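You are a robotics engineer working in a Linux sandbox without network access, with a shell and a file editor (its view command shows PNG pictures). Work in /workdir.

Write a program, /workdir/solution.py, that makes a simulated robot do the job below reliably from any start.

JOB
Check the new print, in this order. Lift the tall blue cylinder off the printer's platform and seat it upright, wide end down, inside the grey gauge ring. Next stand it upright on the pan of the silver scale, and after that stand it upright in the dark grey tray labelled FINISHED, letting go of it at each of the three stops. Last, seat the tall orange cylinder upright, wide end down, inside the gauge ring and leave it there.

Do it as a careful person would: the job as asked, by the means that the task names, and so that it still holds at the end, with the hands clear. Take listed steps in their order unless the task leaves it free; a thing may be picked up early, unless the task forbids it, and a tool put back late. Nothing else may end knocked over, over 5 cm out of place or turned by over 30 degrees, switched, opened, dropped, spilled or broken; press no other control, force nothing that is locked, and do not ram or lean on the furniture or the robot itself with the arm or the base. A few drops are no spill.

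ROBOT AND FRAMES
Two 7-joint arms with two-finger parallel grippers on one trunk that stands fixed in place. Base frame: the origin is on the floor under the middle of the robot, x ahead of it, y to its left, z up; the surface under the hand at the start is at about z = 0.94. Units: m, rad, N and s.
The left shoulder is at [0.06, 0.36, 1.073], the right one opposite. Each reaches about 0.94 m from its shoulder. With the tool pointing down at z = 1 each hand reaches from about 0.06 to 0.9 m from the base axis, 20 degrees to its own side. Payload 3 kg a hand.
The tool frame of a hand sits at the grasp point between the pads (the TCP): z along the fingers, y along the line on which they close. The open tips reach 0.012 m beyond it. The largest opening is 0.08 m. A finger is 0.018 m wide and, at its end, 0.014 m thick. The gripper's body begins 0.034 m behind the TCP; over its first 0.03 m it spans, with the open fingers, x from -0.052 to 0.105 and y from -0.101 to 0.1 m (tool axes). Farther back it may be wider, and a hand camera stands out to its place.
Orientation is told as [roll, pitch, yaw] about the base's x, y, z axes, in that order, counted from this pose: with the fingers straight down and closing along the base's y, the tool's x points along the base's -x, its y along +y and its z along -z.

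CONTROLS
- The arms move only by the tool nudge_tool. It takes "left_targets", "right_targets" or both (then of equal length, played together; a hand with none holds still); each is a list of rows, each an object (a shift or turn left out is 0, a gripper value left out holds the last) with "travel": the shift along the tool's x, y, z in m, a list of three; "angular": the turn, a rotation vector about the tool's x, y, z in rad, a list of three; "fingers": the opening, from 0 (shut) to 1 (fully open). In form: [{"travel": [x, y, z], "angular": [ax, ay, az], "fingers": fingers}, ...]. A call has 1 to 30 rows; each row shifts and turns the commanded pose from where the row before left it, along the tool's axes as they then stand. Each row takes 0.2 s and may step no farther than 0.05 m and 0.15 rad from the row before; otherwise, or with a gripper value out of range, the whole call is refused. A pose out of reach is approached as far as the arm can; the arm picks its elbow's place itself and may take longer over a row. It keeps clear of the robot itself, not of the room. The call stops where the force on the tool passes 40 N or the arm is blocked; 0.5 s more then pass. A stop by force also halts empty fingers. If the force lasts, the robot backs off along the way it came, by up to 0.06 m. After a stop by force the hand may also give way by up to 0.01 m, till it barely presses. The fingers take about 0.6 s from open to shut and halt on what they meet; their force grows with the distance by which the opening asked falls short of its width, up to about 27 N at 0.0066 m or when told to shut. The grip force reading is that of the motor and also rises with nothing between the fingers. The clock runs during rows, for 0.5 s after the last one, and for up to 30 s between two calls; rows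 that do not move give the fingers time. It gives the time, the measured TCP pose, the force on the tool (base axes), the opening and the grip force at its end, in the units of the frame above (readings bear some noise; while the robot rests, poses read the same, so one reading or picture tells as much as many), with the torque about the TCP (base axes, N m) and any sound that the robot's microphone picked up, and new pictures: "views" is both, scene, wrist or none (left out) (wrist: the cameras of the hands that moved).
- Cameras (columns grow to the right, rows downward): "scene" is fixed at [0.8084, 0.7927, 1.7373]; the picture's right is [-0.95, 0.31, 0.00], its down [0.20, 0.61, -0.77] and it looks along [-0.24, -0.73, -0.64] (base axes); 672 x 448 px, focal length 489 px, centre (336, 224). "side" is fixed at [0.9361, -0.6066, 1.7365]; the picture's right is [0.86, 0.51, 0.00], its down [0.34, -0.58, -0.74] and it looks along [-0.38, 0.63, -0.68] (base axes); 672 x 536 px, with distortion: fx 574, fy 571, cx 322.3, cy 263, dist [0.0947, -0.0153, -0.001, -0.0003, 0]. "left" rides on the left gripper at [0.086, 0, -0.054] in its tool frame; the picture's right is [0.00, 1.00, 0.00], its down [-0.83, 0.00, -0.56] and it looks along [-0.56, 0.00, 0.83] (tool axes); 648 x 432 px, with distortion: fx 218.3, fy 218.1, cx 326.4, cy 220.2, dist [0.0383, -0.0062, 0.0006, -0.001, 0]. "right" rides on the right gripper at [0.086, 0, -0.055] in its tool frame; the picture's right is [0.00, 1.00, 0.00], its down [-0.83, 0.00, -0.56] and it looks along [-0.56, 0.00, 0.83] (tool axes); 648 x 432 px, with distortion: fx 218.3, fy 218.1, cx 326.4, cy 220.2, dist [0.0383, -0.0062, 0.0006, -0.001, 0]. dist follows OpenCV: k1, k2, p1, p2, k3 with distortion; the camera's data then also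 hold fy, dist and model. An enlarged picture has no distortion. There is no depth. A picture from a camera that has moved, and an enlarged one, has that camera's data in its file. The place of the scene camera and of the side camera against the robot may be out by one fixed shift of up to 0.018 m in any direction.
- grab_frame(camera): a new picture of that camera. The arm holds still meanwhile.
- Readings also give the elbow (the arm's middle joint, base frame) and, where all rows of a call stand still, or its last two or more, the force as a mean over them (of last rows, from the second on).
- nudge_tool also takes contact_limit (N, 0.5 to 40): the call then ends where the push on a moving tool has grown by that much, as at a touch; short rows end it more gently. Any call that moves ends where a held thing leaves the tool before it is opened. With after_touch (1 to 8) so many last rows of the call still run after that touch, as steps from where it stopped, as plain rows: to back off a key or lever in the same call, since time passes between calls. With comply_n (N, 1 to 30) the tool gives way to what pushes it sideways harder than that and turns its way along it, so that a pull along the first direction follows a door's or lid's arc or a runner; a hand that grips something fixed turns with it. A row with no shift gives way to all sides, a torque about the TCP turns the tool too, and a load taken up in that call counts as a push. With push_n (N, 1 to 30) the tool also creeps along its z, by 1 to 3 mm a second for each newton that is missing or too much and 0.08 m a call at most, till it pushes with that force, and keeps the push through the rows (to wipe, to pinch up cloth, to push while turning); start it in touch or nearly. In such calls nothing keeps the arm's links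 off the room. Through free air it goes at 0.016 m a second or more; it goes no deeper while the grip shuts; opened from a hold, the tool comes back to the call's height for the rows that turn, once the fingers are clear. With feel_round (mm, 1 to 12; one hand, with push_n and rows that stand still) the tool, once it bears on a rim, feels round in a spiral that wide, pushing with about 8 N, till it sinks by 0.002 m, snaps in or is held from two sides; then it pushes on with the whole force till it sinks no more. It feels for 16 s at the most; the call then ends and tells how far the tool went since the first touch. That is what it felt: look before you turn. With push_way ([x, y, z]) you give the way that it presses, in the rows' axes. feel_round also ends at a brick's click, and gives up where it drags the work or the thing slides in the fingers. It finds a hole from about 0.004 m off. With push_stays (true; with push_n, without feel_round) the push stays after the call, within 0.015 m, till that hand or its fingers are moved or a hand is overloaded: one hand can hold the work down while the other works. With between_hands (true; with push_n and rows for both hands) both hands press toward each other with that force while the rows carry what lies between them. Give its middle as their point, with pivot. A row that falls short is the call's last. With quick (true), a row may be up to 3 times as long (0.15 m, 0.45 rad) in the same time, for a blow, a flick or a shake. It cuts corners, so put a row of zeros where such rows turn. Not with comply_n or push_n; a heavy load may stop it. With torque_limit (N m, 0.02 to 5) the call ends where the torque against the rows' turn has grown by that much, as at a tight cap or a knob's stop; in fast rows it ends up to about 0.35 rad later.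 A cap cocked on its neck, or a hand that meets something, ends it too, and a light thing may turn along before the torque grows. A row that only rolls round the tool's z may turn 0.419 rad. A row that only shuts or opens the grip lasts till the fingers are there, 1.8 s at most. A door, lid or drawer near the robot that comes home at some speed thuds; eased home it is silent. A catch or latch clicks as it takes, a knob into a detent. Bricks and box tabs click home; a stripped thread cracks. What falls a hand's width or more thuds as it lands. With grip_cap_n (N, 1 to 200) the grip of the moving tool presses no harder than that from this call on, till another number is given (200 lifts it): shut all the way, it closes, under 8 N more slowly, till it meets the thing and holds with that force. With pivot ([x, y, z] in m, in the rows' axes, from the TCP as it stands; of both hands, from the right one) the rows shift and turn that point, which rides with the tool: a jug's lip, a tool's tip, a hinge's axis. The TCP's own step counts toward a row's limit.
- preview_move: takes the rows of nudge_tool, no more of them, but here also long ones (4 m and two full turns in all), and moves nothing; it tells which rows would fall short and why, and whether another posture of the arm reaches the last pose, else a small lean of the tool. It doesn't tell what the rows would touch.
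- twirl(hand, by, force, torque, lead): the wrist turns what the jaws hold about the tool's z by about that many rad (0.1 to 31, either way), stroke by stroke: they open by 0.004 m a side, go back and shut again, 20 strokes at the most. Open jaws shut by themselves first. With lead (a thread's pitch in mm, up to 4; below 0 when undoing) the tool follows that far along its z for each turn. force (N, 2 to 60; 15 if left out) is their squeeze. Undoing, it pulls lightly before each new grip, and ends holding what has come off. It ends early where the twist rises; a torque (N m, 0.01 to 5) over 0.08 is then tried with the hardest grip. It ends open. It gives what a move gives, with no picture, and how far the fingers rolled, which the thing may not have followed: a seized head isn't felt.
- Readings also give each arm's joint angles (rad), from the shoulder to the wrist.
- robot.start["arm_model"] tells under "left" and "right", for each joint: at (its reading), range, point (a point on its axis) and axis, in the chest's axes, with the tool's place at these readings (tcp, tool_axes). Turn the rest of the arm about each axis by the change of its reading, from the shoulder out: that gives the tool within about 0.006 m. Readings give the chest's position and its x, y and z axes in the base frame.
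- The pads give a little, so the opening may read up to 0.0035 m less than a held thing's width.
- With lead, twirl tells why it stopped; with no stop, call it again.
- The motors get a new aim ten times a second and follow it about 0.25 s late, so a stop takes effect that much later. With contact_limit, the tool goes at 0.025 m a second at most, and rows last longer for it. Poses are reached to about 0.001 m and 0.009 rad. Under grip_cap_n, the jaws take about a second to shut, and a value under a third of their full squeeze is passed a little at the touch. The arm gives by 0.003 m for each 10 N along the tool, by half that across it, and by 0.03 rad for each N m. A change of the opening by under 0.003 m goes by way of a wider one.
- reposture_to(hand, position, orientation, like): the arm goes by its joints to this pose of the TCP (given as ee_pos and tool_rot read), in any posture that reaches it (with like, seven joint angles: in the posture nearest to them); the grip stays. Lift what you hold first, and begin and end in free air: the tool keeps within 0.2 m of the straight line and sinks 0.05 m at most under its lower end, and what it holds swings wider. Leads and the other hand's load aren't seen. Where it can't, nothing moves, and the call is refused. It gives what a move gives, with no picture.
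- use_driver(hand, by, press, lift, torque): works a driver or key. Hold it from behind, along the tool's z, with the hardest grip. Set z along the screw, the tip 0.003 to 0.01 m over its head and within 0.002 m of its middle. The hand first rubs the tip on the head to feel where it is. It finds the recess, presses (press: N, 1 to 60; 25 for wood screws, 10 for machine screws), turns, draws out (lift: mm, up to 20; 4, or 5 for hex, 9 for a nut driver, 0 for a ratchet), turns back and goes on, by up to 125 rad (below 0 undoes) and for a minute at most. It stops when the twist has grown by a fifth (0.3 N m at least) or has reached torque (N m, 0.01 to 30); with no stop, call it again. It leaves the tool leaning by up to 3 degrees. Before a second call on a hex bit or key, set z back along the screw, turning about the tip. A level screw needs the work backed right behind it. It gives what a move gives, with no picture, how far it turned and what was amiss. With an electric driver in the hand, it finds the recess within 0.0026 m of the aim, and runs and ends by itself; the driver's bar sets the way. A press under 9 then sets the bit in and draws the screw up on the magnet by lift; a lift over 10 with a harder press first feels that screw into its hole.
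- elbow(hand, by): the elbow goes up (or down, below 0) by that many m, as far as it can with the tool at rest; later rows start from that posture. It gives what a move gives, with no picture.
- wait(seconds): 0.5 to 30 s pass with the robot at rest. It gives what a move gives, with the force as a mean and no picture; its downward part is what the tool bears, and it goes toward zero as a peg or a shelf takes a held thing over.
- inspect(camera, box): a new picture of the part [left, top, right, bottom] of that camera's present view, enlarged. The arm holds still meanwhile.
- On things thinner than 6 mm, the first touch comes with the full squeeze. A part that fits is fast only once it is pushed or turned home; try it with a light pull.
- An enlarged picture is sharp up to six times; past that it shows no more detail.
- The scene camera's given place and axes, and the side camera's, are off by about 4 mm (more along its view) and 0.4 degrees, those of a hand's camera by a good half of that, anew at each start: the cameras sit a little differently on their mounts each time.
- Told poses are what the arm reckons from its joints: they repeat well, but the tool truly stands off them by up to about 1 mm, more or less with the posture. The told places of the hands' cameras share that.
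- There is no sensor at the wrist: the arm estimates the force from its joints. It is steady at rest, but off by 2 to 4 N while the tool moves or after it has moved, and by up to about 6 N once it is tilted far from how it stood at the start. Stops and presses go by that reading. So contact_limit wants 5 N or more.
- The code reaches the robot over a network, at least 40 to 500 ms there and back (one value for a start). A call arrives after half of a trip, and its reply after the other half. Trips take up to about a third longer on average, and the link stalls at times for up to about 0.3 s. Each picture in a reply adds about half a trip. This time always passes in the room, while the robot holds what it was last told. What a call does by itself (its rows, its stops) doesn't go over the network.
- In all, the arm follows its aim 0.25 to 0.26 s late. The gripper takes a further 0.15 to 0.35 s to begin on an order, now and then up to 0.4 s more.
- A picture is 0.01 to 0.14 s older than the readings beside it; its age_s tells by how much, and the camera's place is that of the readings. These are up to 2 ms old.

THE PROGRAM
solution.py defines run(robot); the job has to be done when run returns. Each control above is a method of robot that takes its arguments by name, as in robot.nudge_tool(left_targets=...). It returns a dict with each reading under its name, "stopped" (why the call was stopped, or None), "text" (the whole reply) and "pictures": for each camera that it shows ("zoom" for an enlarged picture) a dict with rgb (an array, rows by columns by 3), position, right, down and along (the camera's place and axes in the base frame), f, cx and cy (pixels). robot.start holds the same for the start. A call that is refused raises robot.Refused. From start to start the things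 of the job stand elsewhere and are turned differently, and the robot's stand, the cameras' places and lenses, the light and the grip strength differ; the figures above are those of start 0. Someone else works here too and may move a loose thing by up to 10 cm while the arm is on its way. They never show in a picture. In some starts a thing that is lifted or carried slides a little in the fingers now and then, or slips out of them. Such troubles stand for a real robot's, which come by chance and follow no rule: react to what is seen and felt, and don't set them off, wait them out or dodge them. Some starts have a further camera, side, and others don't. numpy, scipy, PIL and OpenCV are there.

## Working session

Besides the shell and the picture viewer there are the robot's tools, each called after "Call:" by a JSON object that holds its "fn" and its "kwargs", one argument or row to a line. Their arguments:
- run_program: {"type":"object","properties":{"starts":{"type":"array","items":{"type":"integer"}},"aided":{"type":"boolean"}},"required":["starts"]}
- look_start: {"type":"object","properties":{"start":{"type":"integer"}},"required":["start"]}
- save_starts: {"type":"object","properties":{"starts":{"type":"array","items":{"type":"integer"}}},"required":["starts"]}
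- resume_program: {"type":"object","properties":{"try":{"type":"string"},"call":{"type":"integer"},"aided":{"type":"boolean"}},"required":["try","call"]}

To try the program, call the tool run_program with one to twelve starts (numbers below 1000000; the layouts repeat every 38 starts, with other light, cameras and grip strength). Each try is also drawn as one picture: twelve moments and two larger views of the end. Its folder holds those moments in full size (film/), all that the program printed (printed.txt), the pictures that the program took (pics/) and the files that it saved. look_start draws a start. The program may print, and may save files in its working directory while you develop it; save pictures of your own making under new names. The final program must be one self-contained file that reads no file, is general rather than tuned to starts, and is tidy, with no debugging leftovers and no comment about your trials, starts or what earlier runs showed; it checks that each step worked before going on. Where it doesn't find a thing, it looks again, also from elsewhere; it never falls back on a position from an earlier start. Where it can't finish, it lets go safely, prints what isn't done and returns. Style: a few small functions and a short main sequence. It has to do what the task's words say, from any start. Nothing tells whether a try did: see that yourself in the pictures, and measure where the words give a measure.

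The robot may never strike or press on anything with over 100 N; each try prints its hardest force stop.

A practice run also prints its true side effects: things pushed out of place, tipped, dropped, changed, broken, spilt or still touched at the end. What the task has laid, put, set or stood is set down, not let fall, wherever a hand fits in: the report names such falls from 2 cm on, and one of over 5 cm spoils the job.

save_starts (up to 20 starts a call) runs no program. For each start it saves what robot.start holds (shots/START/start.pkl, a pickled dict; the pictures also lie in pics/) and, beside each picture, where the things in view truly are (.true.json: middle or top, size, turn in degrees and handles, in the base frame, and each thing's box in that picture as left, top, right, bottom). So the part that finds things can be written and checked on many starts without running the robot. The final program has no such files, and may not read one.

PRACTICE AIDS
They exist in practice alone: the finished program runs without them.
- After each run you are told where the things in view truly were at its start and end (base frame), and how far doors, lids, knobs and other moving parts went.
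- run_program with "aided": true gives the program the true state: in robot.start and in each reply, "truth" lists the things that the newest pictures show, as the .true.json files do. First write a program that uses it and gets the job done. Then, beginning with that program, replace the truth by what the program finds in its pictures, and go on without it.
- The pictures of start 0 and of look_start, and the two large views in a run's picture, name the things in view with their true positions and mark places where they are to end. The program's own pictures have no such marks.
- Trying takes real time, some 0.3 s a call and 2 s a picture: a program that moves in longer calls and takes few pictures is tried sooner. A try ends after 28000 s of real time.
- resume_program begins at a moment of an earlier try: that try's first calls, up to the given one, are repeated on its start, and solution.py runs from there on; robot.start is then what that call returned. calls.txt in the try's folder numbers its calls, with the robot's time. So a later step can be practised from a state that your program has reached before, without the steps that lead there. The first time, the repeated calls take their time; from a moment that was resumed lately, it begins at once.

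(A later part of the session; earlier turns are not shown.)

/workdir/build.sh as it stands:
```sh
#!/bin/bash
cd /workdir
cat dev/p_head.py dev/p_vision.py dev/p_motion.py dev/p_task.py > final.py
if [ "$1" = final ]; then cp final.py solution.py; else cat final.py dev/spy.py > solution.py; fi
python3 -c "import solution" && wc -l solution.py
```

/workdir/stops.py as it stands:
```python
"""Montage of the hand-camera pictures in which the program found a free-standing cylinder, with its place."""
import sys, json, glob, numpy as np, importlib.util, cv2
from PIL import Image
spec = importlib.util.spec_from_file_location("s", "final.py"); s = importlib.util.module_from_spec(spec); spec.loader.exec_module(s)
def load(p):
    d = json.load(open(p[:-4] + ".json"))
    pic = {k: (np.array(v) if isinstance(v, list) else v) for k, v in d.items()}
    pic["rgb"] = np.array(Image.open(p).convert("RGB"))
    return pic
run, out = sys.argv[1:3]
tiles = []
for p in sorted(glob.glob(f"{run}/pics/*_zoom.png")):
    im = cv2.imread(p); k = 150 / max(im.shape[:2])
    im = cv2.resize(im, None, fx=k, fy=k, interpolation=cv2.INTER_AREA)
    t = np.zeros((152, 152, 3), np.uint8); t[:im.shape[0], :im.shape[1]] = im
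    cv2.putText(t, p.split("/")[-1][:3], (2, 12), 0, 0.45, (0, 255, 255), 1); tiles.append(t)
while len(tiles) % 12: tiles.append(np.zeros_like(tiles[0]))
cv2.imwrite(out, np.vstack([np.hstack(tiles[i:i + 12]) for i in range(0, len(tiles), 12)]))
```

View /tmp/zall.png

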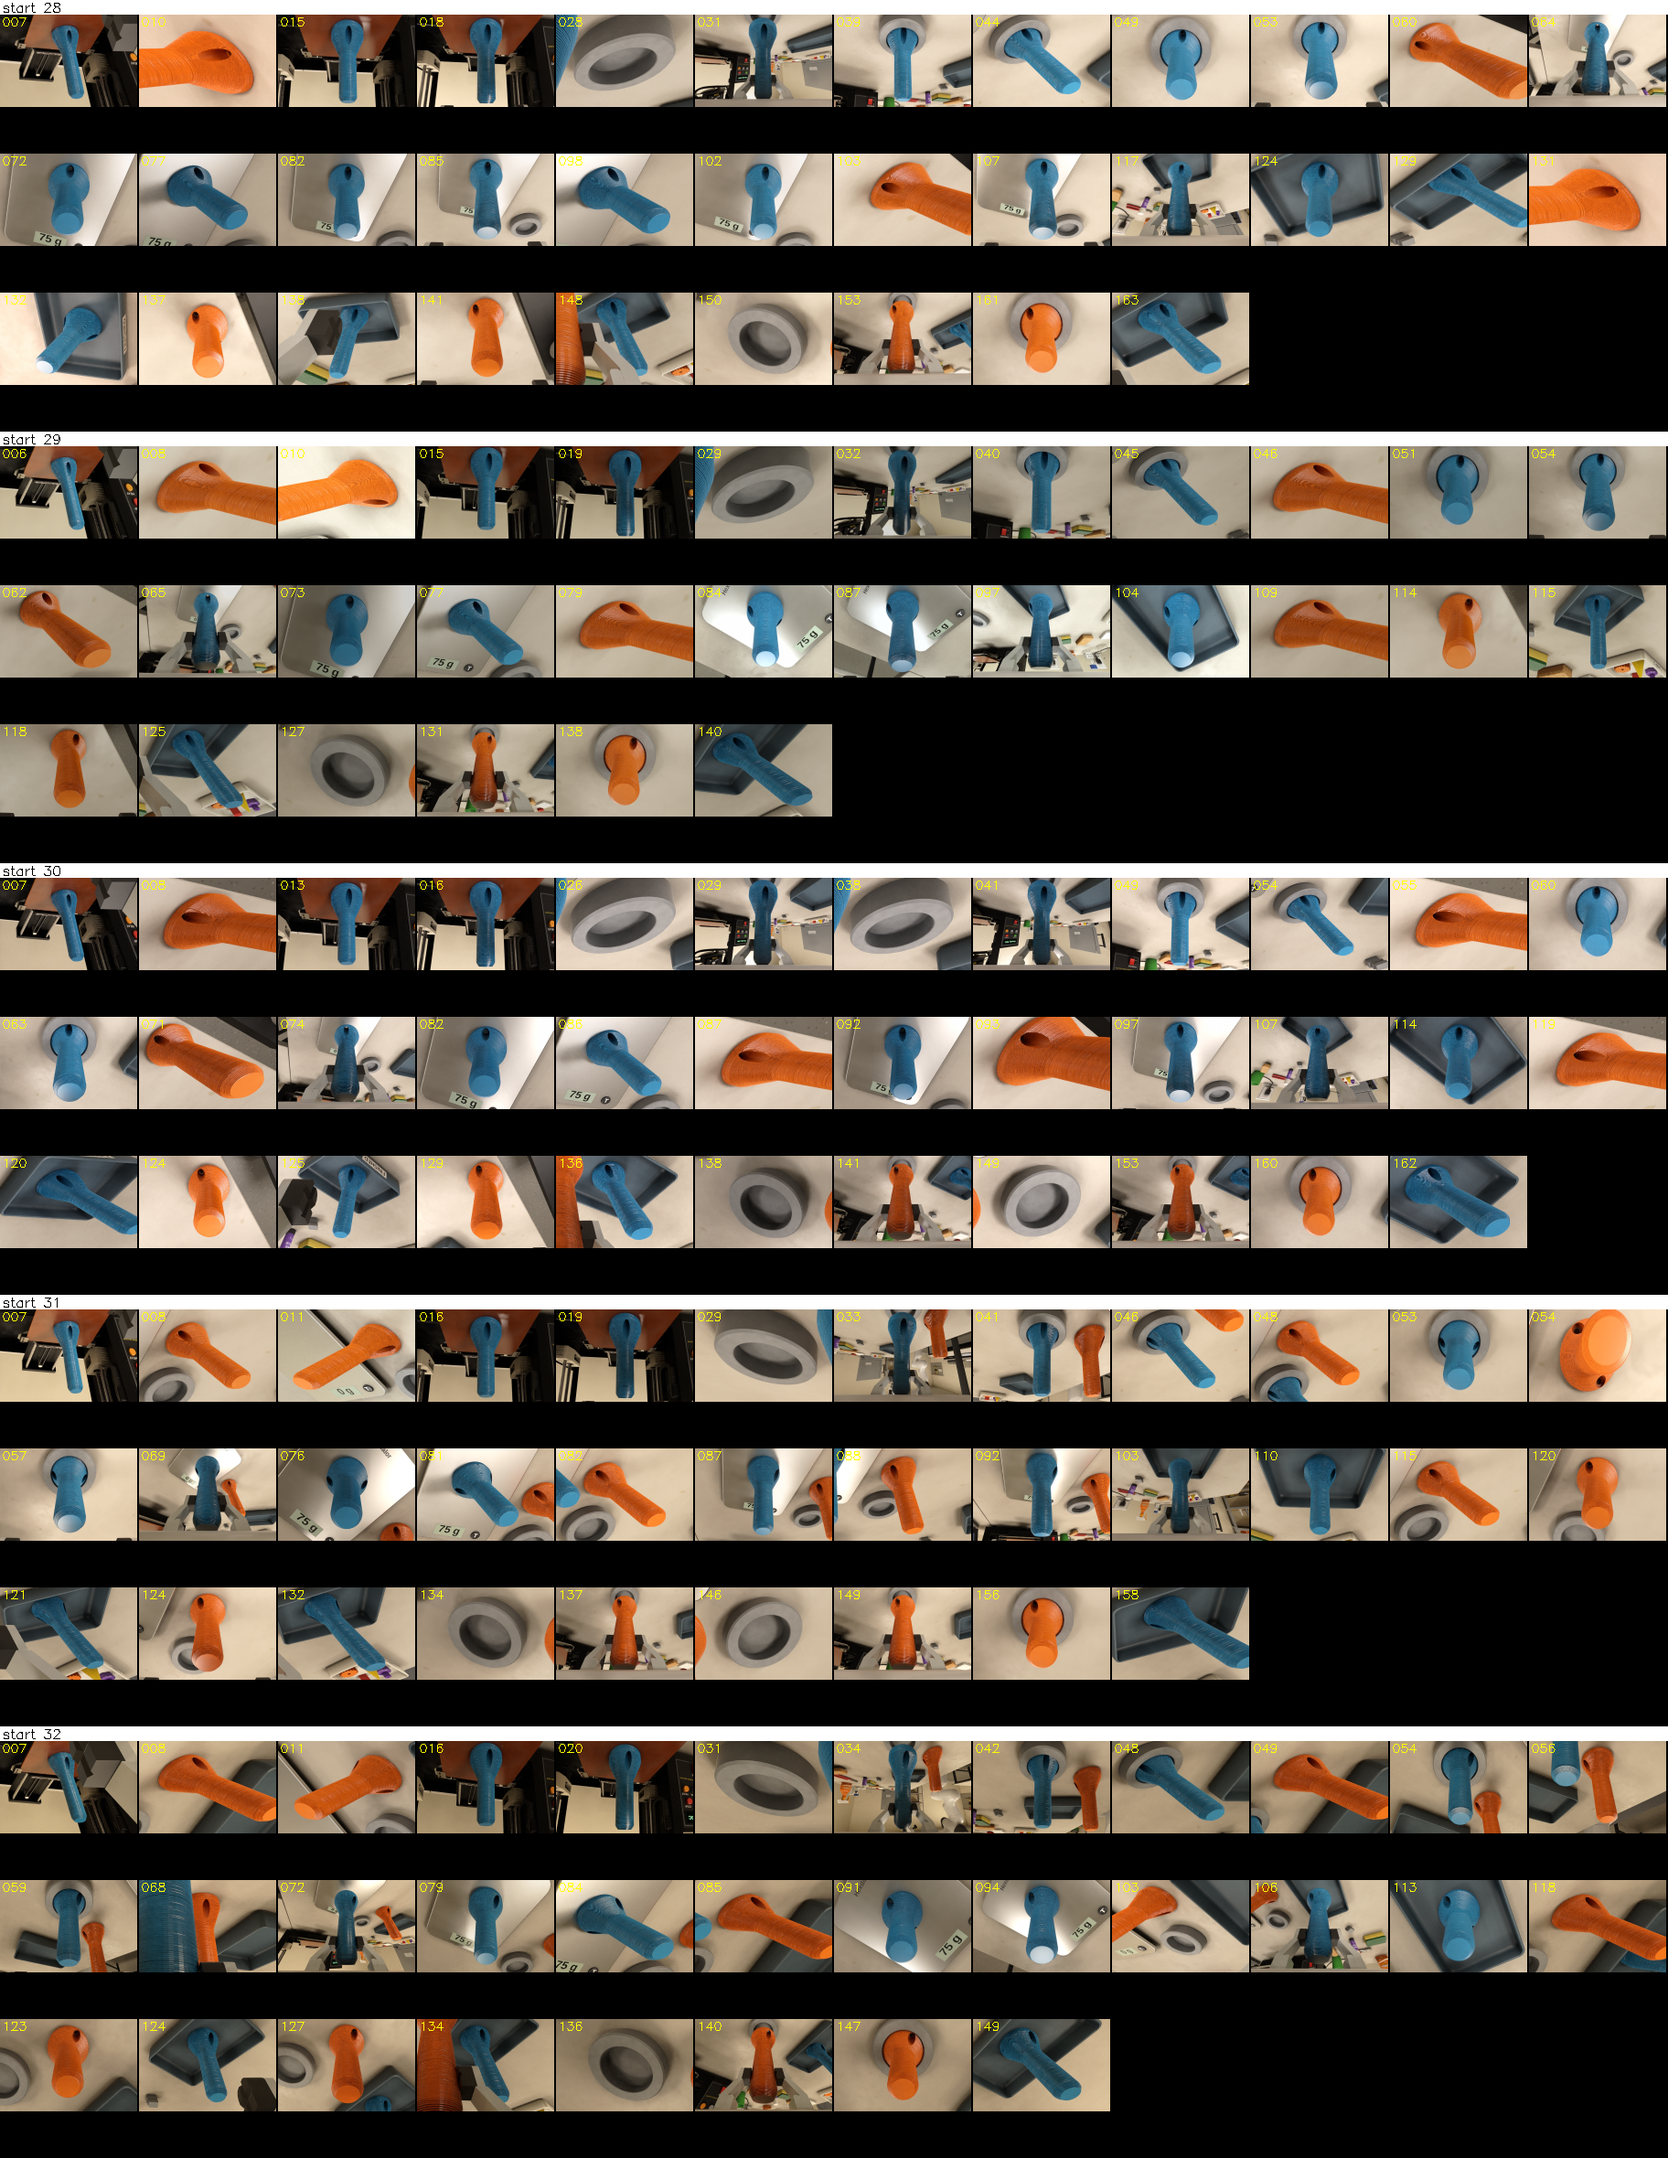

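```bash
cd /workdir; grep -c "come to rest" runs/03[2-9]*/printed.txt | awk -F: '{n++; s+=$2} END {print n, "runs", s, "rejections"}'; grep -l "come to rest" runs/0[23]*/printed.txt; ./build.sh
```

```text
21 runs 4 rejections
runs/020_start18/printed.txt
runs/024_start25/printed.txt
runs/024_start27/printed.txt
runs/033_start12/printed.txt
runs/033_start2/printed.txt
runs/033_start23/printed.txt
1061 solution.py
```

Call:
{"fn": "run_program", "kwargs": {
  "starts": [30,31],
  "aided": true
}}

```text
start 30: the program ran to its end; ended at 203 s after 131 calls; force stops 0; side effects: none; picture: runs/042_start30/film.png
truly, at the start (base frame, m): cylinder middle [0.91, -0.217, 1.113], turned 90.0 degrees; gauge ring top [0.58, -0.03, 0.946], turned 90.0 degrees; bench scale pan top [0.462, -0.2, 0.958], turned 90.0 degrees; finished tray top [0.503, 0.18, 0.944], turned 96.0 degrees; cylinder middle [0.286, 0.0, 1.009], turned 172.0 degrees; finished tray middle [0.503, 0.18, 0.957], turned 96.0 degrees; gauge ring middle [0.58, -0.03, 0.952], turned 90.0 degrees; bench scale tare button middle [0.566, -0.145, 0.959], slid to -0.0 (shut 0.0, open 0.002); cube with shifted layers middle [0.731, 0.277, 0.952], turned 136.0 degrees
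truly, at the end (base frame, m): cylinder middle [0.504, 0.178, 1.013], turned 134.0 degrees; gauge ring top [0.589, -0.025, 0.946], turned 90.0 degrees; bench scale pan top [0.462, -0.2, 0.958], turned 90.0 degrees; finished tray top [0.503, 0.18, 0.944], turned 96.0 degrees; cylinder middle [0.589, -0.025, 1.015], turned 146.0 degrees
truly, parts that move: bench scale tare button slides from 0 (shut) to 2 (open) mm: -0 at the start, -0 to -0 on the way, -0 at the end; print head slides from -5 (shut) to 125 (open) mm: -0 at the start, -0 to -0 on the way, -0 at the end; filament feed lever turns from 0 (shut) to 60 (open) degrees: -0 at the start, -0 to -0 on the way, -0 at the end; upright cable chain slides from -2 (shut) to 168 (open) mm: 0 at the start, 0 to 0.1 on the way, 0.1 at the end; print platform slides from 0 (shut) to 160 (open) mm: 0 at the start, 0 to 0 on the way, -0 at the end; printer gantry slides from 0 (shut) to 168 (open) mm: 0 at the start, 0 to 0.1 on the way, 0.1 at the end; printer stop key slides from 0 (shut) to 3 (open) mm: -0 at the start, -0 to -0 on the way, -0 at the end; printer heat key slides from 0 (shut) to 3 (open) mm: -0 at the start, -0 to -0 on the way, -0 at the end
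Setback: the orange cylinder didn't come to rest on the ring.

start 31: the program ran to its end; ended at 214 s after 127 calls; force stops 0; side effects: none; picture: runs/042_start31/film.png
truly, at the start (base frame, m): cylinder middle [0.91, -0.267, 1.113], turned 90.0 degrees; gauge ring top [0.58, -0.08, 0.946], turned 90.0 degrees; bench scale pan top [0.462, -0.25, 0.958], turned 90.0 degrees; finished tray top [0.496, 0.264, 0.944], turned -37.0 degrees; cylinder middle [0.474, -0.1, 1.009], turned -31.0 degrees; bench scale tare button middle [0.566, -0.195, 0.959], slid to -0.0 (shut 0.0, open 0.002); finished tray middle [0.496, 0.264, 0.957], turned -37.0 degrees; bench scale middle [0.48, -0.25, 0.949], turned 90.0 degrees; cube with shifted layers middle [0.731, 0.227, 0.952], turned 136.0 degrees; glue stick cap middle [0.84, 0.235, 1.022], turned -100.0 degrees; gauge ring middle [0.58, -0.08, 0.952], turned 90.0 degrees; print platform middle [0.91, -0.268, 1.036], slid to 0.0 (shut 0.0, open 0.16); end of the filament strand middle [0.985, -0.213, 1.38], turned 90.0 degrees; glue stick middle [0.84, 0.235, 0.982], turned -100.0 degrees
truly, at the end (base frame, m): cylinder middle [0.491, 0.26, 1.013], turned -101.0 degrees; gauge ring top [0.582, -0.071, 0.946], turned 91.0 degrees; bench scale pan top [0.462, -0.25, 0.958], turned 90.0 degrees; finished tray top [0.496, 0.264, 0.944], turned -37.0 degrees; cylinder middle [0.582, -0.07, 1.015], turned -34.0 degrees; cone middle [0.583, 0.585, 0.971], turned 136.0 degrees
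truly, parts that move: bench scale tare button slides from 0 (shut) to 2 (open) mm: -0 at the start, -0 to -0 on the way, -0 at the end; print platform slides from 0 (shut) to 160 (open) mm: 0 at the start, 0 to 0 on the way, 0 at the end; print head slides from -5 (shut) to 125 (open) mm: -0 at the start, -0 to -0 on the way, -0 at the end; upright cable chain slides from -2 (shut) to 168 (open) mm: 0 at the start, 0 to 0 on the way, 0 at the end; printer gantry slides from 0 (shut) to 168 (open) mm: 0 at the start, 0 to 0.1 on the way, 0.1 at the end; printer stop key slides from 0 (shut) to 3 (open) mm: -0 at the start, -0 to -0 on the way, -0 at the end; printer heat key slides from 0 (shut) to 3 (open) mm: -0 at the start, -0 to -0 on the way, -0 at the end; printer park key slides from 0 (shut) to 3 (open) mm: -0 at the start, -0 to -0 on the way, -0 at the end
```

```bash
cd /workdir && for s in 30 31; do echo == $s; grep -v "look " runs/042_start$s/log.txt | cut -c1-200; done
```

```text
== 30
[10 5s] PLAN blue ring right tilt 45 yaw 10 along 0.112 0.2s
[17 27s]   move right (914.8,-216.7,1156.8) F (-1.7,-0.2,1.6) w 0.0801  
[18 28s]   move right (914.8,-216.8,1156.7) F (-0.7,0.8,1.0) w 0.0319  
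[24 34s] ring (585.3,-27.5,964.1)err(5.3,2.5,0.1)
[27 37s] hold tcp in cyl (-0.1,2.1,132.6) tilt 45.0 lean 0.3 err(4.9,0.7,1.0) 
[28 42s]   move right (602.8,-11.6,1109.5) F (-0.7,-0.1,-1.0) w 0.0319  
[29 49s]   move right (587.7,-23.0,1080.4) F (-1.3,1.7,0.6) w 0.0319 STOP 28 (right hand): touch; the commanded pose now lies on the row's line, as far along a 
[29 49s] set_down foot (588.6,-24.5,947.8) yaw 33 clear 0.067
[39 57s] PLAN blue scale right tilt 0 yaw 32 along 0.112 0.3s
[46 72s]   move right (588.6,-24.9,1056.3) F (1.2,-1.3,2.0) w 0.0801  
[47 74s]   move right (588.5,-24.9,1056.5) F (1.3,-0.9,1.5) w 0.0319  
[54 83s] hold tcp in cyl (0.2,2.0,112.1) tilt -0.3 lean 0.7 err(4.9,0.7,-1.7) truetilt 1
[55 86s]   move right (464.6,-198.6,1085.9) F (-0.8,0.5,1.3) w 0.0319  
[56 88s]   move right (464.0,-198.3,1068.5) F (0.5,1.3,0.7) w 0.0319 STOP 10 (right hand): touch; the commanded pose now lies on the row's line, as far along a 
[56 88s] set_down foot (464.3,-199.9,956.4) yaw 21 clear 0.134
[66 97s] PLAN blue tray right tilt 10 yaw 22 along 0.112 0.3s
[74 112s]   move right (465.2,-199.6,1069.4) F (0.5,-0.6,1.3) w 0.0798  
[75 113s]   move right (465.1,-199.5,1069.5) F (0.5,-0.6,1.5) w 0.0319  
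[81 123s] hold tcp in cyl (2.3,2.6,111.4) tilt 9.6 lean 0.5 err(3.6,1.5,-1.4) truetilt 1
[82 127s]   move right (506.5,182.5,1071.2) F (0.0,0.5,1.3) w 0.0319  
[83 130s]   move right (507.4,183.6,1055.2) F (-0.4,-0.2,0.6) w 0.0319 STOP 10 (right hand): touch; the commanded pose now lies on the row's line, as far along a 
[83 130s] set_down foot (508.6,180.1,943.8) yaw 50 clear 0.123
[93 142s] PLAN orange ring right tilt 0 yaw 57 along 0.112 0.6s
[101 158s]   move right (291.2,2.2,1051.5) F (0.2,-0.1,1.5) w 0.0801  
[102 159s]   move right (291.1,2.3,1051.5) F (0.2,-0.2,1.1) w 0.0319  
[108 164s] ring (587.9,-25.2,965.9)err(2.9,1.8,1.9)
[111 168s] hold tcp in cyl (0.7,2.5,111.9) tilt -0.2 lean 0.7 err(4.7,0.6,-0.4) truetilt 1
[112 171s]   move right (602.3,-13.2,1089.2) F (0.3,-0.5,1.5) w 0.0319  
[113 176s]   move right (592.0,-20.6,1075.8) F (1.1,0.0,0.4) w 0.0319 STOP 21 (right hand): touch; the commanded pose now lies on the row's line, as far along a 
[114 178s] PRINT Setback: the orange cylinder didn't come to rest on the ring.
[118 179s] ring (589.5,-25.7,962.9)err(4.5,1.3,-1.1)
[121 182s] hold tcp in cyl (0.6,2.0,112.3) tilt -0.2 lean 0.1 err(5.2,0.9,-0.4) 
[122 185s]   move right (603.9,-13.9,1086.7) F (0.3,-0.7,0.9) w 0.0319  
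[123 191s]   move right (593.2,-20.8,1057.7) F (0.6,0.2,2.1) w 0.0319 STOP 26 (right hand): touch; the commanded pose now lies on the row's line, as far along a 
[123 191s] set_down foot (593.6,-23.8,945.5) yaw 32 clear 0.097
[131 203s] END
== 31
[10 5s] PLAN blue ring right tilt 45 yaw 6 along 0.112 0.2s
[17 26s]   move right (915.7,-267.5,1153.8) F (-0.1,-1.0,2.4) w 0.08  
[18 28s]   move right (915.5,-267.4,1154.2) F (-0.5,-0.6,2.6) w 0.0319  
[24 37s] ring (580.4,-74.6,961.2)err(0.4,5.4,-2.8)
[28 42s] hold tcp in cyl (2.7,1.7,112.0) tilt 45.2 lean 0.4 err(0.0,2.9,-1.4) 
[29 46s]   move right (569.3,-57.5,1083.9) F (-0.3,-1.7,1.5) w 0.0319  
[30 52s]   move right (575.7,-68.6,1056.4) F (0.4,-1.0,3.8) w 0.0319 STOP 26 (right hand): touch; the commanded pose now lies on the row's line, as far along a 
[30 52s] set_down foot (578.6,-70.3,944.4) yaw 119 clear 0.021
[40 62s] PLAN blue scale right tilt 0 yaw 29 along 0.112 0.3s
[48 80s]   move right (581.6,-72.3,1055.6) F (-2.0,-1.5,0.9) w 0.08  
[49 82s]   move right (581.6,-72.2,1055.7) F (-1.2,-1.9,1.6) w 0.0322  
[60 98s] hold tcp in cyl (2.4,1.4,141.2) tilt 0.3 lean 1.1 err(2.9,1.7,-2.4) truetilt 1
[61 104s]   move right (463.6,-250.2,1114.8) F (-2.3,0.5,-1.0) w 0.0316  
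[62 106s]   move right (463.5,-249.6,1096.9) F (-2.6,0.2,3.0) w 0.0316 STOP 9 (right hand): touch; the commanded pose now lies on the row's line, as far along as 
[62 106s] set_down foot (462.7,-252.3,955.7) yaw 45 clear 0.074
[72 115s] PLAN blue tray right tilt 30 yaw 15 along 0.112 0.4s
[80 132s]   move right (464.9,-252.7,1069.0) F (-1.2,-2.2,1.6) w 0.08  
[81 134s]   move right (464.9,-252.8,1068.8) F (-0.8,-1.9,1.8) w 0.0322  
[88 146s] hold tcp in cyl (1.3,1.4,113.9) tilt 29.6 lean 0.8 err(3.0,3.2,-2.9) truetilt 1
[89 150s]   move right (494.5,264.8,1073.8) F (-3.2,-1.5,0.9) w 0.0322  
[90 153s]   move right (494.2,264.6,1054.5) F (-4.0,0.4,1.2) w 0.0322 STOP 11 (right hand): touch; the commanded pose now lies on the row's line, as far along a 
[90 153s] set_down foot (495.0,262.6,940.6) yaw 56 clear 0.127
[99 166s] PLAN orange ring right tilt 0 yaw 32 along 0.112 0.7s
[107 181s]   move right (477.5,-98.9,1049.7) F (-2.1,-1.0,1.5) w 0.08  
[108 183s]   move right (477.5,-98.9,1049.9) F (-2.2,-0.8,0.7) w 0.0322  
[114 187s] ring (581.6,-72.2,961.3)err(2.6,0.8,-2.7)
[117 191s] hold tcp in cyl (-0.2,1.5,113.6) tilt -0.2 lean 0.6 err(3.2,0.8,-3.7) 
[118 195s]   move right (597.4,-62.5,1086.4) F (-1.0,-2.5,0.6) w 0.0322  
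[119 202s]   move right (584.9,-68.4,1056.1) F (0.6,0.0,1.6) w 0.0322 STOP 28 (right hand): touch; the commanded pose now lies on the row's line, as far along a 
[119 202s] set_down foot (585.6,-69.4,942.5) yaw 29 clear 0.217
[127 214s] END
```

```bash
cd /workdir && ./build.sh final && cmp solution.py runs/041_start28/solution.py && echo same
```

```text
951 solution.py
same
```

Call:
{"fn": "run_program", "kwargs": {
  "starts": [33,34,35,36,37],
  "aided": false
}}

```text
start 33: the program ran to its end; ended at 232 s after 116 calls; force stops 0; side effects: none; picture: runs/043_start33/film.png
truly, at the start (base frame, m): cylinder middle [0.91, -0.167, 1.113], turned 90.0 degrees; gauge ring top [0.58, 0.02, 0.946], turned 90.0 degrees; bench scale pan top [0.462, -0.15, 0.958], turned 90.0 degrees; finished tray top [0.597, 0.171, 0.944], turned 3.0 degrees; cylinder middle [0.403, 0.095, 1.009], turned -90.0 degrees; bench scale middle [0.48, -0.15, 0.949], turned 90.0 degrees; bench scale tare button middle [0.566, -0.095, 0.959], slid to -0.0 (shut 0.0, open 0.002); finished tray middle [0.597, 0.171, 0.957], turned 3.0 degrees; gauge ring middle [0.58, 0.02, 0.952], turned 90.0 degrees
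truly, at the end (base frame, m): cylinder middle [0.596, 0.171, 1.013], turned 135.0 degrees; gauge ring top [0.59, 0.028, 0.946], turned 90.0 degrees; bench scale pan top [0.462, -0.15, 0.958], turned 90.0 degrees; finished tray top [0.597, 0.171, 0.944], turned 3.0 degrees; cylinder middle [0.59, 0.028, 1.015], turned -97.0 degrees
truly, parts that move: bench scale tare button slides from 0 (shut) to 2 (open) mm: -0 at the start, -0 to -0 on the way, -0 at the end; print head slides from -5 (shut) to 125 (open) mm: -0 at the start, -0 to -0 on the way, -0 at the end; filament feed lever turns from 0 (shut) to 60 (open) degrees: -0 at the start, -0 to -0 on the way, -0 at the end; print platform slides from 0 (shut) to 160 (open) mm: 0 at the start, 0 to 0 on the way, -0 at the end; upright cable chain slides from -2 (shut) to 168 (open) mm: 0 at the start, 0 to 0 on the way, 0 at the end; printer gantry slides from 0 (shut) to 168 (open) mm: 0 at the start, 0 to 0.1 on the way, 0.1 at the end; printer stop key slides from 0 (shut) to 3 (open) mm: -0 at the start, -0 to -0 on the way, -0 at the end; printer heat key slides from 0 (shut) to 3 (open) mm: -0 at the start, -0 to -0 on the way, -0 at the end

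start 34: the program ran to its end; ended at 196 s after 119 calls; force stops 0; side effects: none; picture: runs/043_start34/film.png
truly, at the start (base frame, m): cylinder middle [0.91, -0.317, 1.113], turned 90.0 degrees; gauge ring top [0.58, -0.13, 0.946], turned 90.0 degrees; bench scale pan top [0.462, -0.3, 0.958], turned 90.0 degrees; finished tray top [0.514, 0.169, 0.944], turned 92.0 degrees; cylinder middle [0.65, -0.008, 1.009], turned -12.0 degrees; finished tray middle [0.514, 0.169, 0.957], turned 92.0 degrees; bench scale tare button middle [0.566, -0.245, 0.959], slid to -0.0 (shut 0.0, open 0.002); bench scale middle [0.48, -0.3, 0.949], turned 90.0 degrees
truly, at the end (base frame, m): cylinder middle [0.511, 0.164, 1.013], turned 136.0 degrees; gauge ring top [0.591, -0.126, 0.946], turned 92.0 degrees; bench scale pan top [0.462, -0.3, 0.958], turned 90.0 degrees; finished tray top [0.514, 0.169, 0.944], turned 92.0 degrees; cylinder middle [0.59, -0.126, 1.015], turned -20.0 degrees; cone middle [0.583, 0.535, 0.971], turned 136.0 degrees; bench scale middle [0.48, -0.3, 0.949], turned 90.0 degrees
truly, parts that move: bench scale tare button slides from 0 (shut) to 2 (open) mm: -0 at the start, -0 to -0 on the way, -0 at the end; upright cable chain slides from -2 (shut) to 168 (open) mm: 0 at the start, 0 to 0 on the way, 0 at the end; print platform slides from 0 (shut) to 160 (open) mm: 0 at the start, 0 to 0 on the way, -0 at the end; printer gantry slides from 0 (shut) to 168 (open) mm: 0 at the start, 0 to 0.1 on the way, 0.1 at the end; printer stop key slides from 0 (shut) to 3 (open) mm: -0 at the start, -0 to -0 on the way, -0 at the end; printer heat key slides from 0 (shut) to 3 (open) mm: -0 at the start, -0 to -0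 on the way, -0 at the end; printer park key slides from 0 (shut) to 3 (open) mm: -0 at the start, -0 to -0 on the way, -0 at the end; printer print key slides from 0 (shut) to 3 (open) mm: -0 at the start, -0 to -0 on the way, -0 at the end

start 35: the program ran to its end; ended at 206 s after 119 calls; force stops 0; side effects: none; picture: runs/043_start35/film.png
truly, at the start (base frame, m): cylinder middle [0.91, -0.217, 1.113], turned 90.0 degrees; gauge ring top [0.58, -0.03, 0.946], turned 90.0 degrees; bench scale pan top [0.462, -0.2, 0.958], turned 90.0 degrees; finished tray top [0.497, 0.286, 0.944], turned 22.0 degrees; cylinder middle [0.293, -0.017, 1.009], turned -128.0 degrees; bench scale middle [0.48, -0.2, 0.949], turned 90.0 degrees; finished tray middle [0.497, 0.286, 0.957], turned 22.0 degrees; bench scale tare button middle [0.566, -0.145, 0.959], slid to -0.0 (shut 0.0, open 0.002); gauge ring middle [0.58, -0.03, 0.952], turned 90.0 degrees
truly, at the end (base frame, m): cylinder middle [0.493, 0.288, 1.013], turned 151.0 degrees; gauge ring top [0.59, -0.024, 0.946], turned 90.0 degrees; bench scale pan top [0.462, -0.2, 0.958], turned 90.0 degrees; finished tray top [0.497, 0.286, 0.944], turned 22.0 degrees; cylinder middle [0.59, -0.024, 1.015], turned -152.0 degrees
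truly, parts that move: bench scale tare button slides from 0 (shut) to 2 (open) mm: -0 at the start, -0 to -0 on the way, -0 at the end; print head slides from -5 (shut) to 125 (open) mm: -0 at the start, -0 to -0 on the way, -0 at the end; upright cable chain slides from -2 (shut) to 168 (open) mm: 0 at the start, 0 to 0 on the way, 0 at the end; print platform slides from 0 (shut) to 160 (open) mm: 0 at the start, 0 to 0 on the way, 0 at the end; printer gantry slides from 0 (shut) to 168 (open) mm: 0 at the start, 0 to 0.1 on the way, 0.1 at the end; printer stop key slides from 0 (shut) to 3 (open) mm: -0 at the start, -0 to -0 on the way, -0 at the end; printer heat key slides from 0 (shut) to 3 (open) mm: -0 at the start, -0 to -0 on the way, -0 at the end; printer park key slides from 0 (shut) to 3 (open) mm: -0 at the start, -0 to -0 on the way, -0 at the end

start 36: the program ran to its end; ended at 185 s after 119 calls; force stops 0; side effects: none; picture: runs/043_start36/film.png
truly, at the start (base frame, m): cylinder middle [0.91, -0.267, 1.113], turned 90.0 degrees; gauge ring top [0.58, -0.08, 0.946], turned 90.0 degrees; bench scale pan top [0.462, -0.25, 0.958], turned 90.0 degrees; finished tray top [0.539, 0.208, 0.944], turned -12.0 degrees; cylinder middle [0.33, -0.107, 1.009], turned 49.0 degrees; finished tray middle [0.539, 0.208, 0.957], turned -12.0 degrees; gauge ring middle [0.58, -0.08, 0.952], turned 90.0 degrees; bench scale middle [0.48, -0.25, 0.949], turned 90.0 degrees; bench scale tare button middle [0.566, -0.195, 0.959], slid to -0.0 (shut 0.0, open 0.002); cube with shifted layers middle [0.731, 0.227, 0.952], turned 136.0 degrees
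truly, at the end (base frame, m): cylinder middle [0.537, 0.205, 1.013], turned 152.0 degrees; gauge ring top [0.586, -0.072, 0.946], turned 90.0 degrees; bench scale pan top [0.462, -0.25, 0.958], turned 90.0 degrees; finished tray top [0.539, 0.208, 0.944], turned -12.0 degrees; cylinder middle [0.586, -0.072, 1.015], turned 34.0 degrees; cone middle [0.583, 0.585, 0.971], turned 136.0 degrees
truly, parts that move: bench scale tare button slides from 0 (shut) to 2 (open) mm: -0 at the start, -0 to -0 on the way, -0 at the end; print head slides from -5 (shut) to 125 (open) mm: -0 at the start, -0 to -0 on the way, -0 at the end; filament feed lever turns from 0 (shut) to 60 (open) degrees: -0 at the start, -0 to -0 on the way, -0 at the end; upright cable chain slides from -2 (shut) to 168 (open) mm: 0 at the start, 0 to 0 on the way, 0 at the end; print platform slides from 0 (shut) to 160 (open) mm: 0 at the start, 0 to 0 on the way, -0 at the end; printer gantry slides from 0 (shut) to 168 (open) mm: 0 at the start, 0 to 0.1 on the way, 0.1 at the end; printer stop key slides from 0 (shut) to 3 (open) mm: -0 at the start, -0 to -0 on the way, -0 at the end; printer heat key slides from 0 (shut) to 3 (open) mm: -0 at the start, -0 to -0 on the way, -0 at the end

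start 37: the program ran to its end; ended at 210 s after 123 calls; force stops 0; side effects: none; picture: runs/043_start37/film.png
truly, at the start (base frame, m): cylinder middle [0.86, -0.167, 1.113], turned 90.0 degrees; gauge ring top [0.53, 0.02, 0.946], turned 90.0 degrees; bench scale pan top [0.412, -0.15, 0.958], turned 90.0 degrees; finished tray top [0.542, 0.183, 0.944], turned 172.0 degrees; cylinder middle [0.242, 0.152, 1.009], turned -153.0 degrees; bench scale tare button middle [0.516, -0.095, 0.959], slid to -0.0 (shut 0.0, open 0.002); bench scale middle [0.43, -0.15, 0.949], turned 90.0 degrees; finished tray middle [0.542, 0.183, 0.957], turned 172.0 degrees; gauge ring middle [0.53, 0.02, 0.952], turned 90.0 degrees; filament feed lever middle [0.935, -0.146, 1.361], turned to -0.0 degrees (shut 0.0, open 60.0); end of the filament strand middle [0.935, -0.113, 1.38], turned 90.0 degrees
truly, at the end (base frame, m): cylinder middle [0.535, 0.182, 1.013], turned 142.0 degrees; gauge ring top [0.538, 0.027, 0.946], turned 91.0 degrees; bench scale pan top [0.412, -0.15, 0.958], turned 90.0 degrees; finished tray top [0.542, 0.183, 0.944], turned 172.0 degrees; cylinder middle [0.539, 0.027, 1.015], turned -174.0 degrees
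truly, parts that move: bench scale tare button slides from 0 (shut) to 2 (open) mm: -0 at the start, -0 to -0 on the way, -0 at the end; filament feed lever turns from 0 (shut) to 60 (open) degrees: -0 at the start, -0 to -0 on the way, -0 at the end; print head slides from -5 (shut) to 125 (open) mm: -0 at the start, -0 to -0 on the way, -0 at the end; print platform slides from 0 (shut) to 160 (open) mm: 0 at the start, 0 to 0 on the way, -0 at the end; upright cable chain slides from -2 (shut) to 168 (open) mm: 0 at the start, 0 to 0 on the way, 0 at the end; printer gantry slides from 0 (shut) to 168 (open) mm: 0 at the start, 0 to 0.1 on the way, 0.1 at the end; printer stop key slides from 0 (shut) to 3 (open) mm: -0 at the start, -0 to -0 on the way, -0 at the end; printer heat key slides from 0 (shut) to 3 (open) mm: -0 at the start, -0 to -0 on the way, -0 at the end
```

```bash
cd /workdir; for s in 33 34 35 36 37; do python stops.py runs/043_start$s /tmp/z$s.png; done; python - <<'EOF'
import cv2, numpy as np
ims=[]
for s in (33,34,35,36,37):
    im=cv2.imread(f"/tmp/z{s}.png"); im=np.vstack([im[i:i+104] for i in range(0,len(im),152)])
    bar=np.full((16,im.shape[1],3),255,np.uint8); cv2.putText(bar,f"start {s}",(2,13),0,.5,(0,0,0),1); ims+= [bar,im]
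cv2.imwrite("/tmp/zall.png",np.vstack(ims))
EOF
python stops.py runs/039_start5324 /tmp/za.png; python stops.py runs/039_start5340 /tmp/zb.png; python -c "
import cv2,numpy as np
ims=[cv2.imread(f) for f in ('/tmp/za.png','/tmp/zb.png')]
cv2.imwrite('/tmp/zab.png',np.vstack([im[i:i+104] for im in ims for i in range(0,len(im),152)]))"
grep -nE "open\(|import (os|sys|pickle|json)|truth|DEV|imwrite" solution.py; cmp solution.py final.py && echo clean
```

```text
516:    def open(self):
673:                hand.open()
892:    hand.open()
clean
```

View /tmp/zall.png

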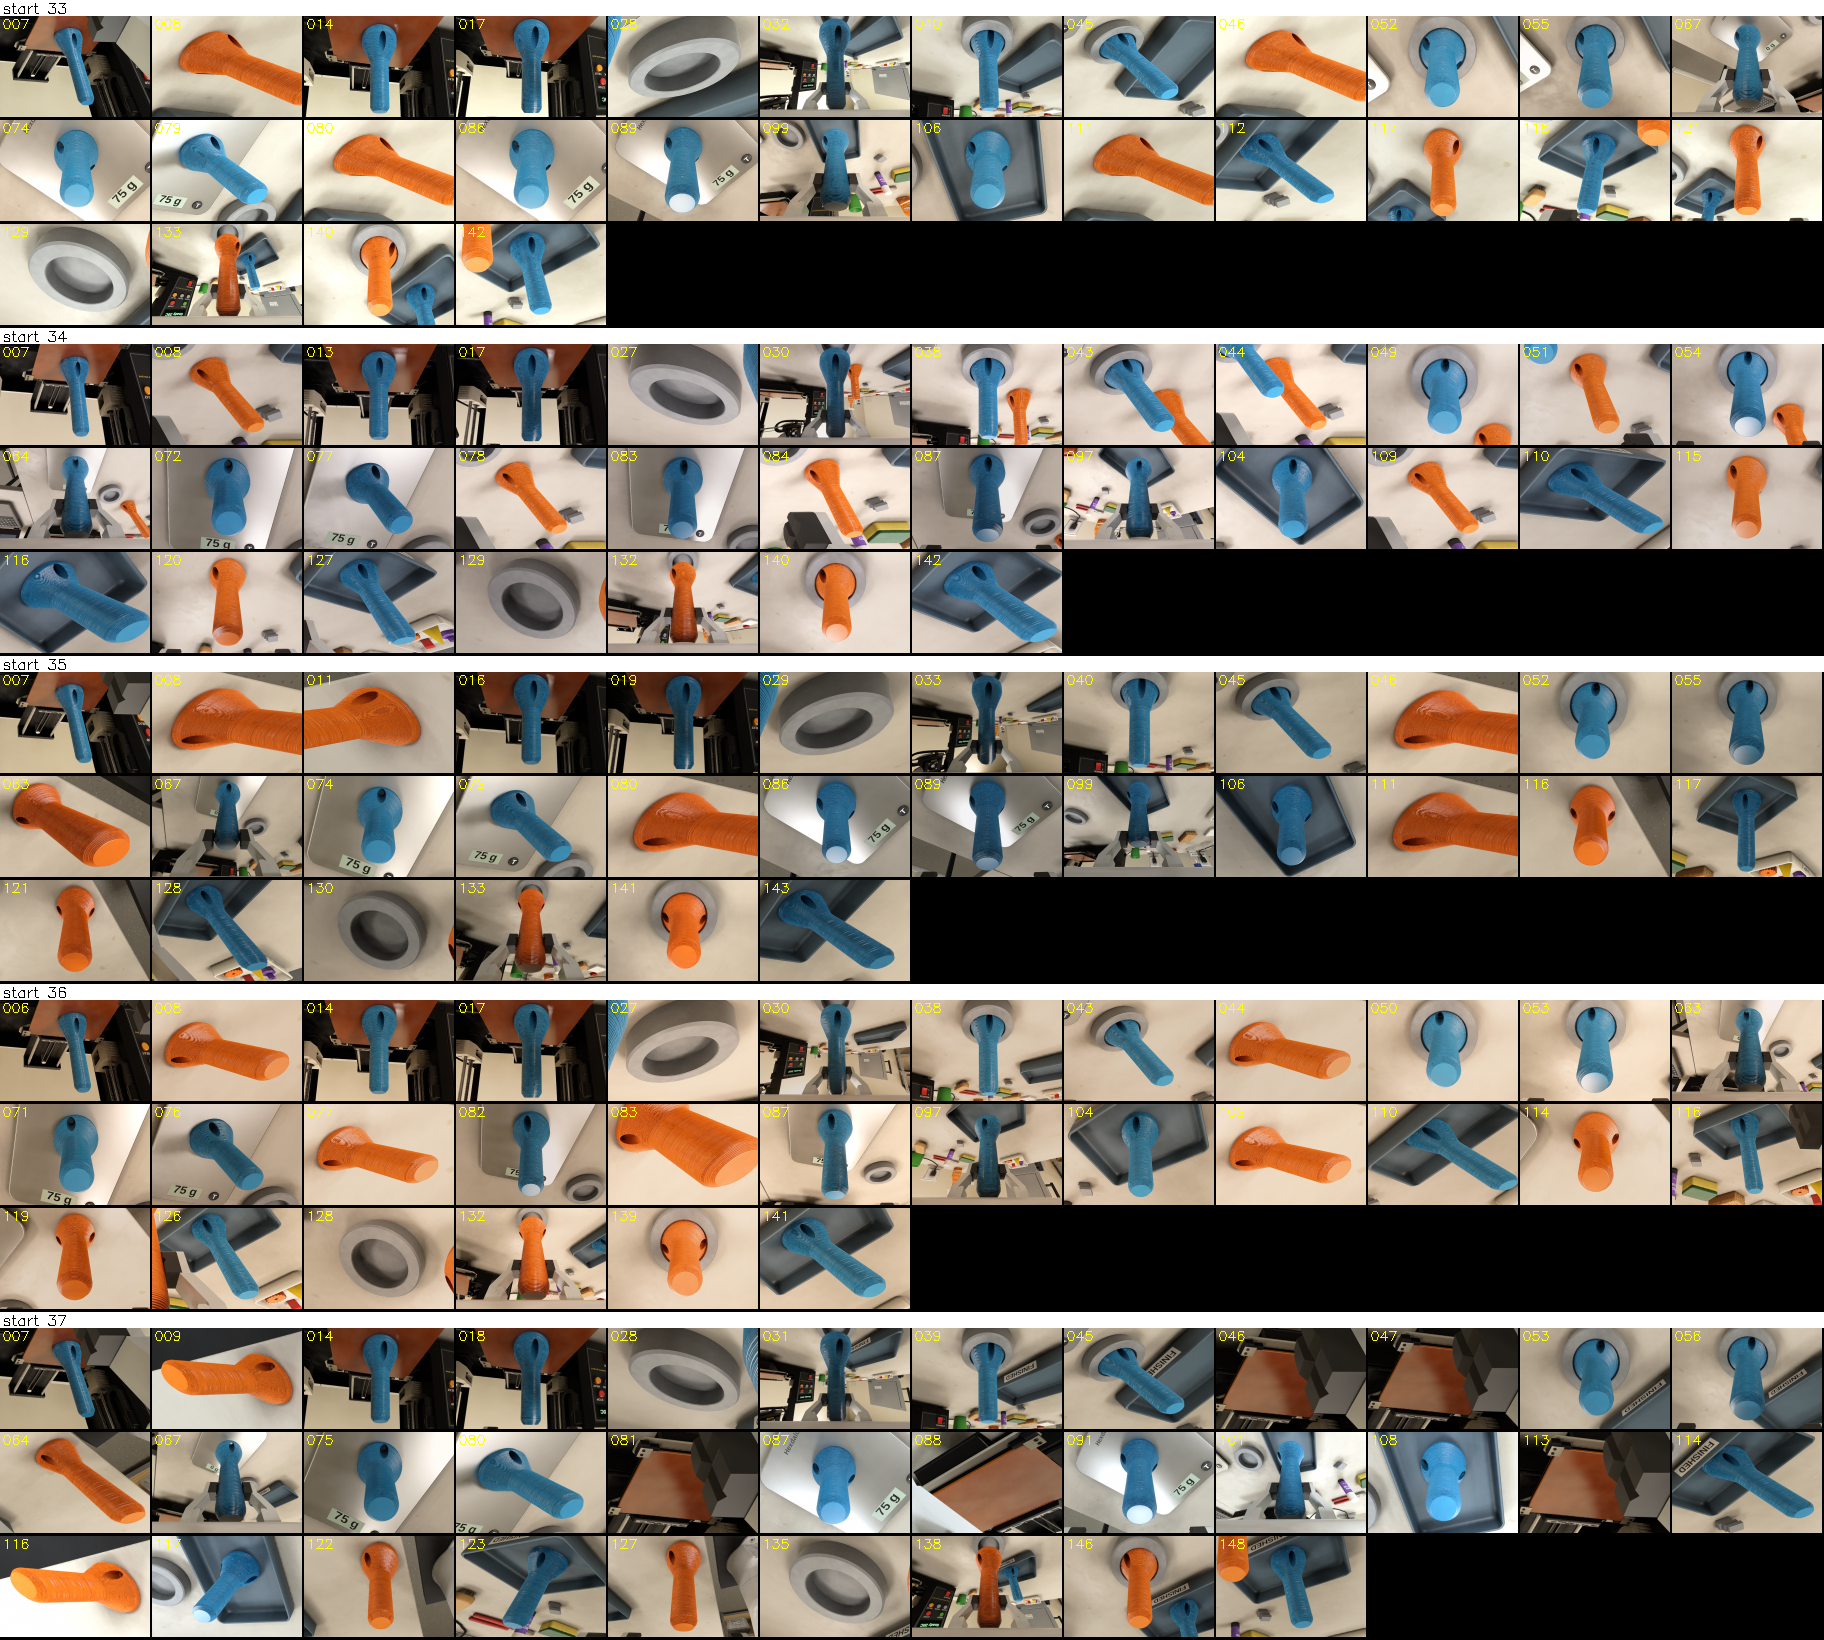

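View /tmp/zab.png

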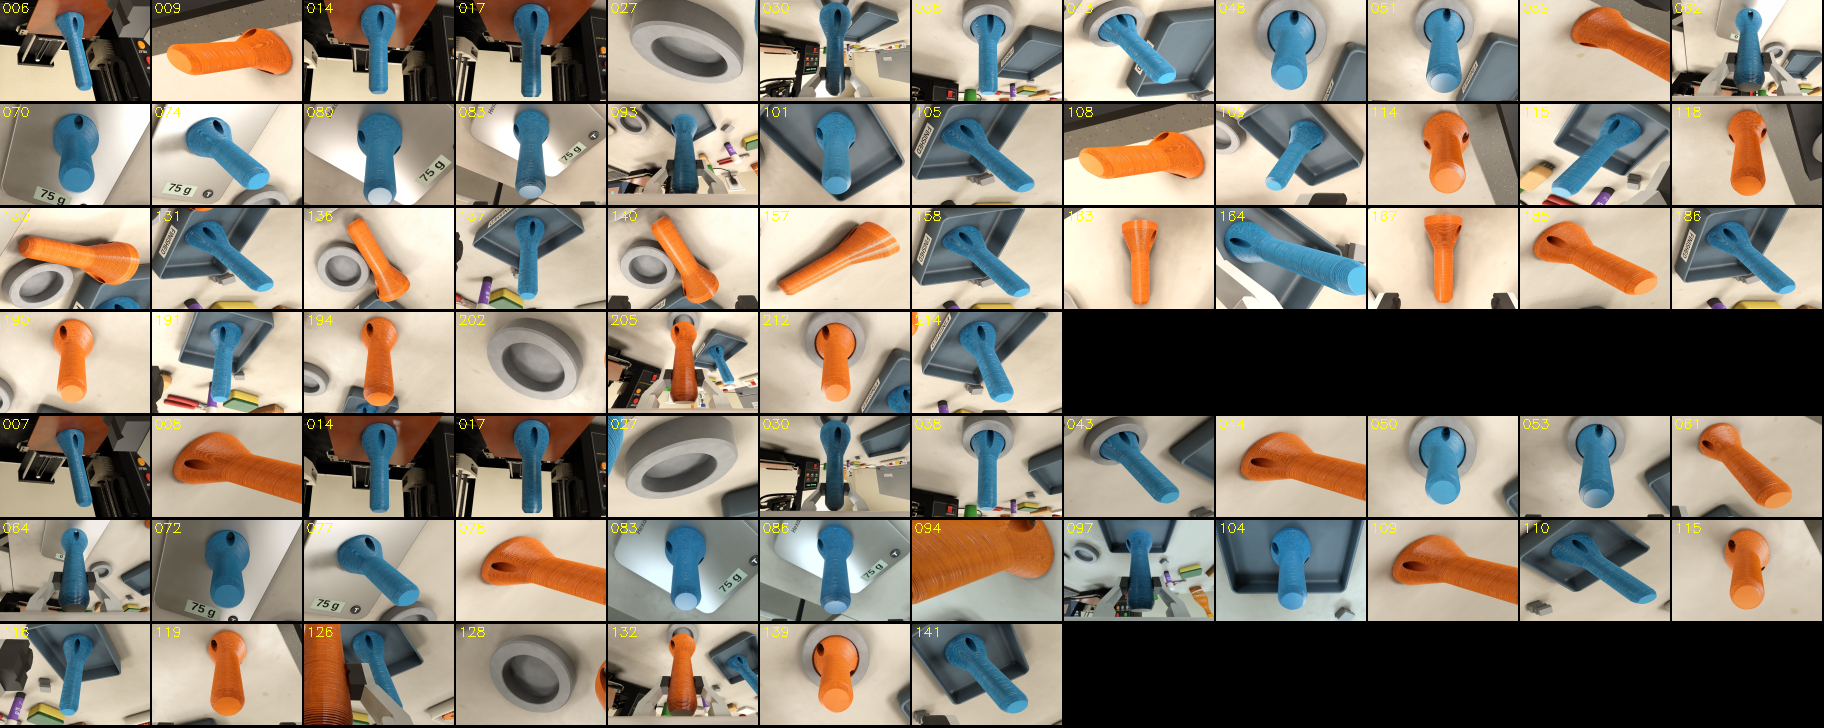

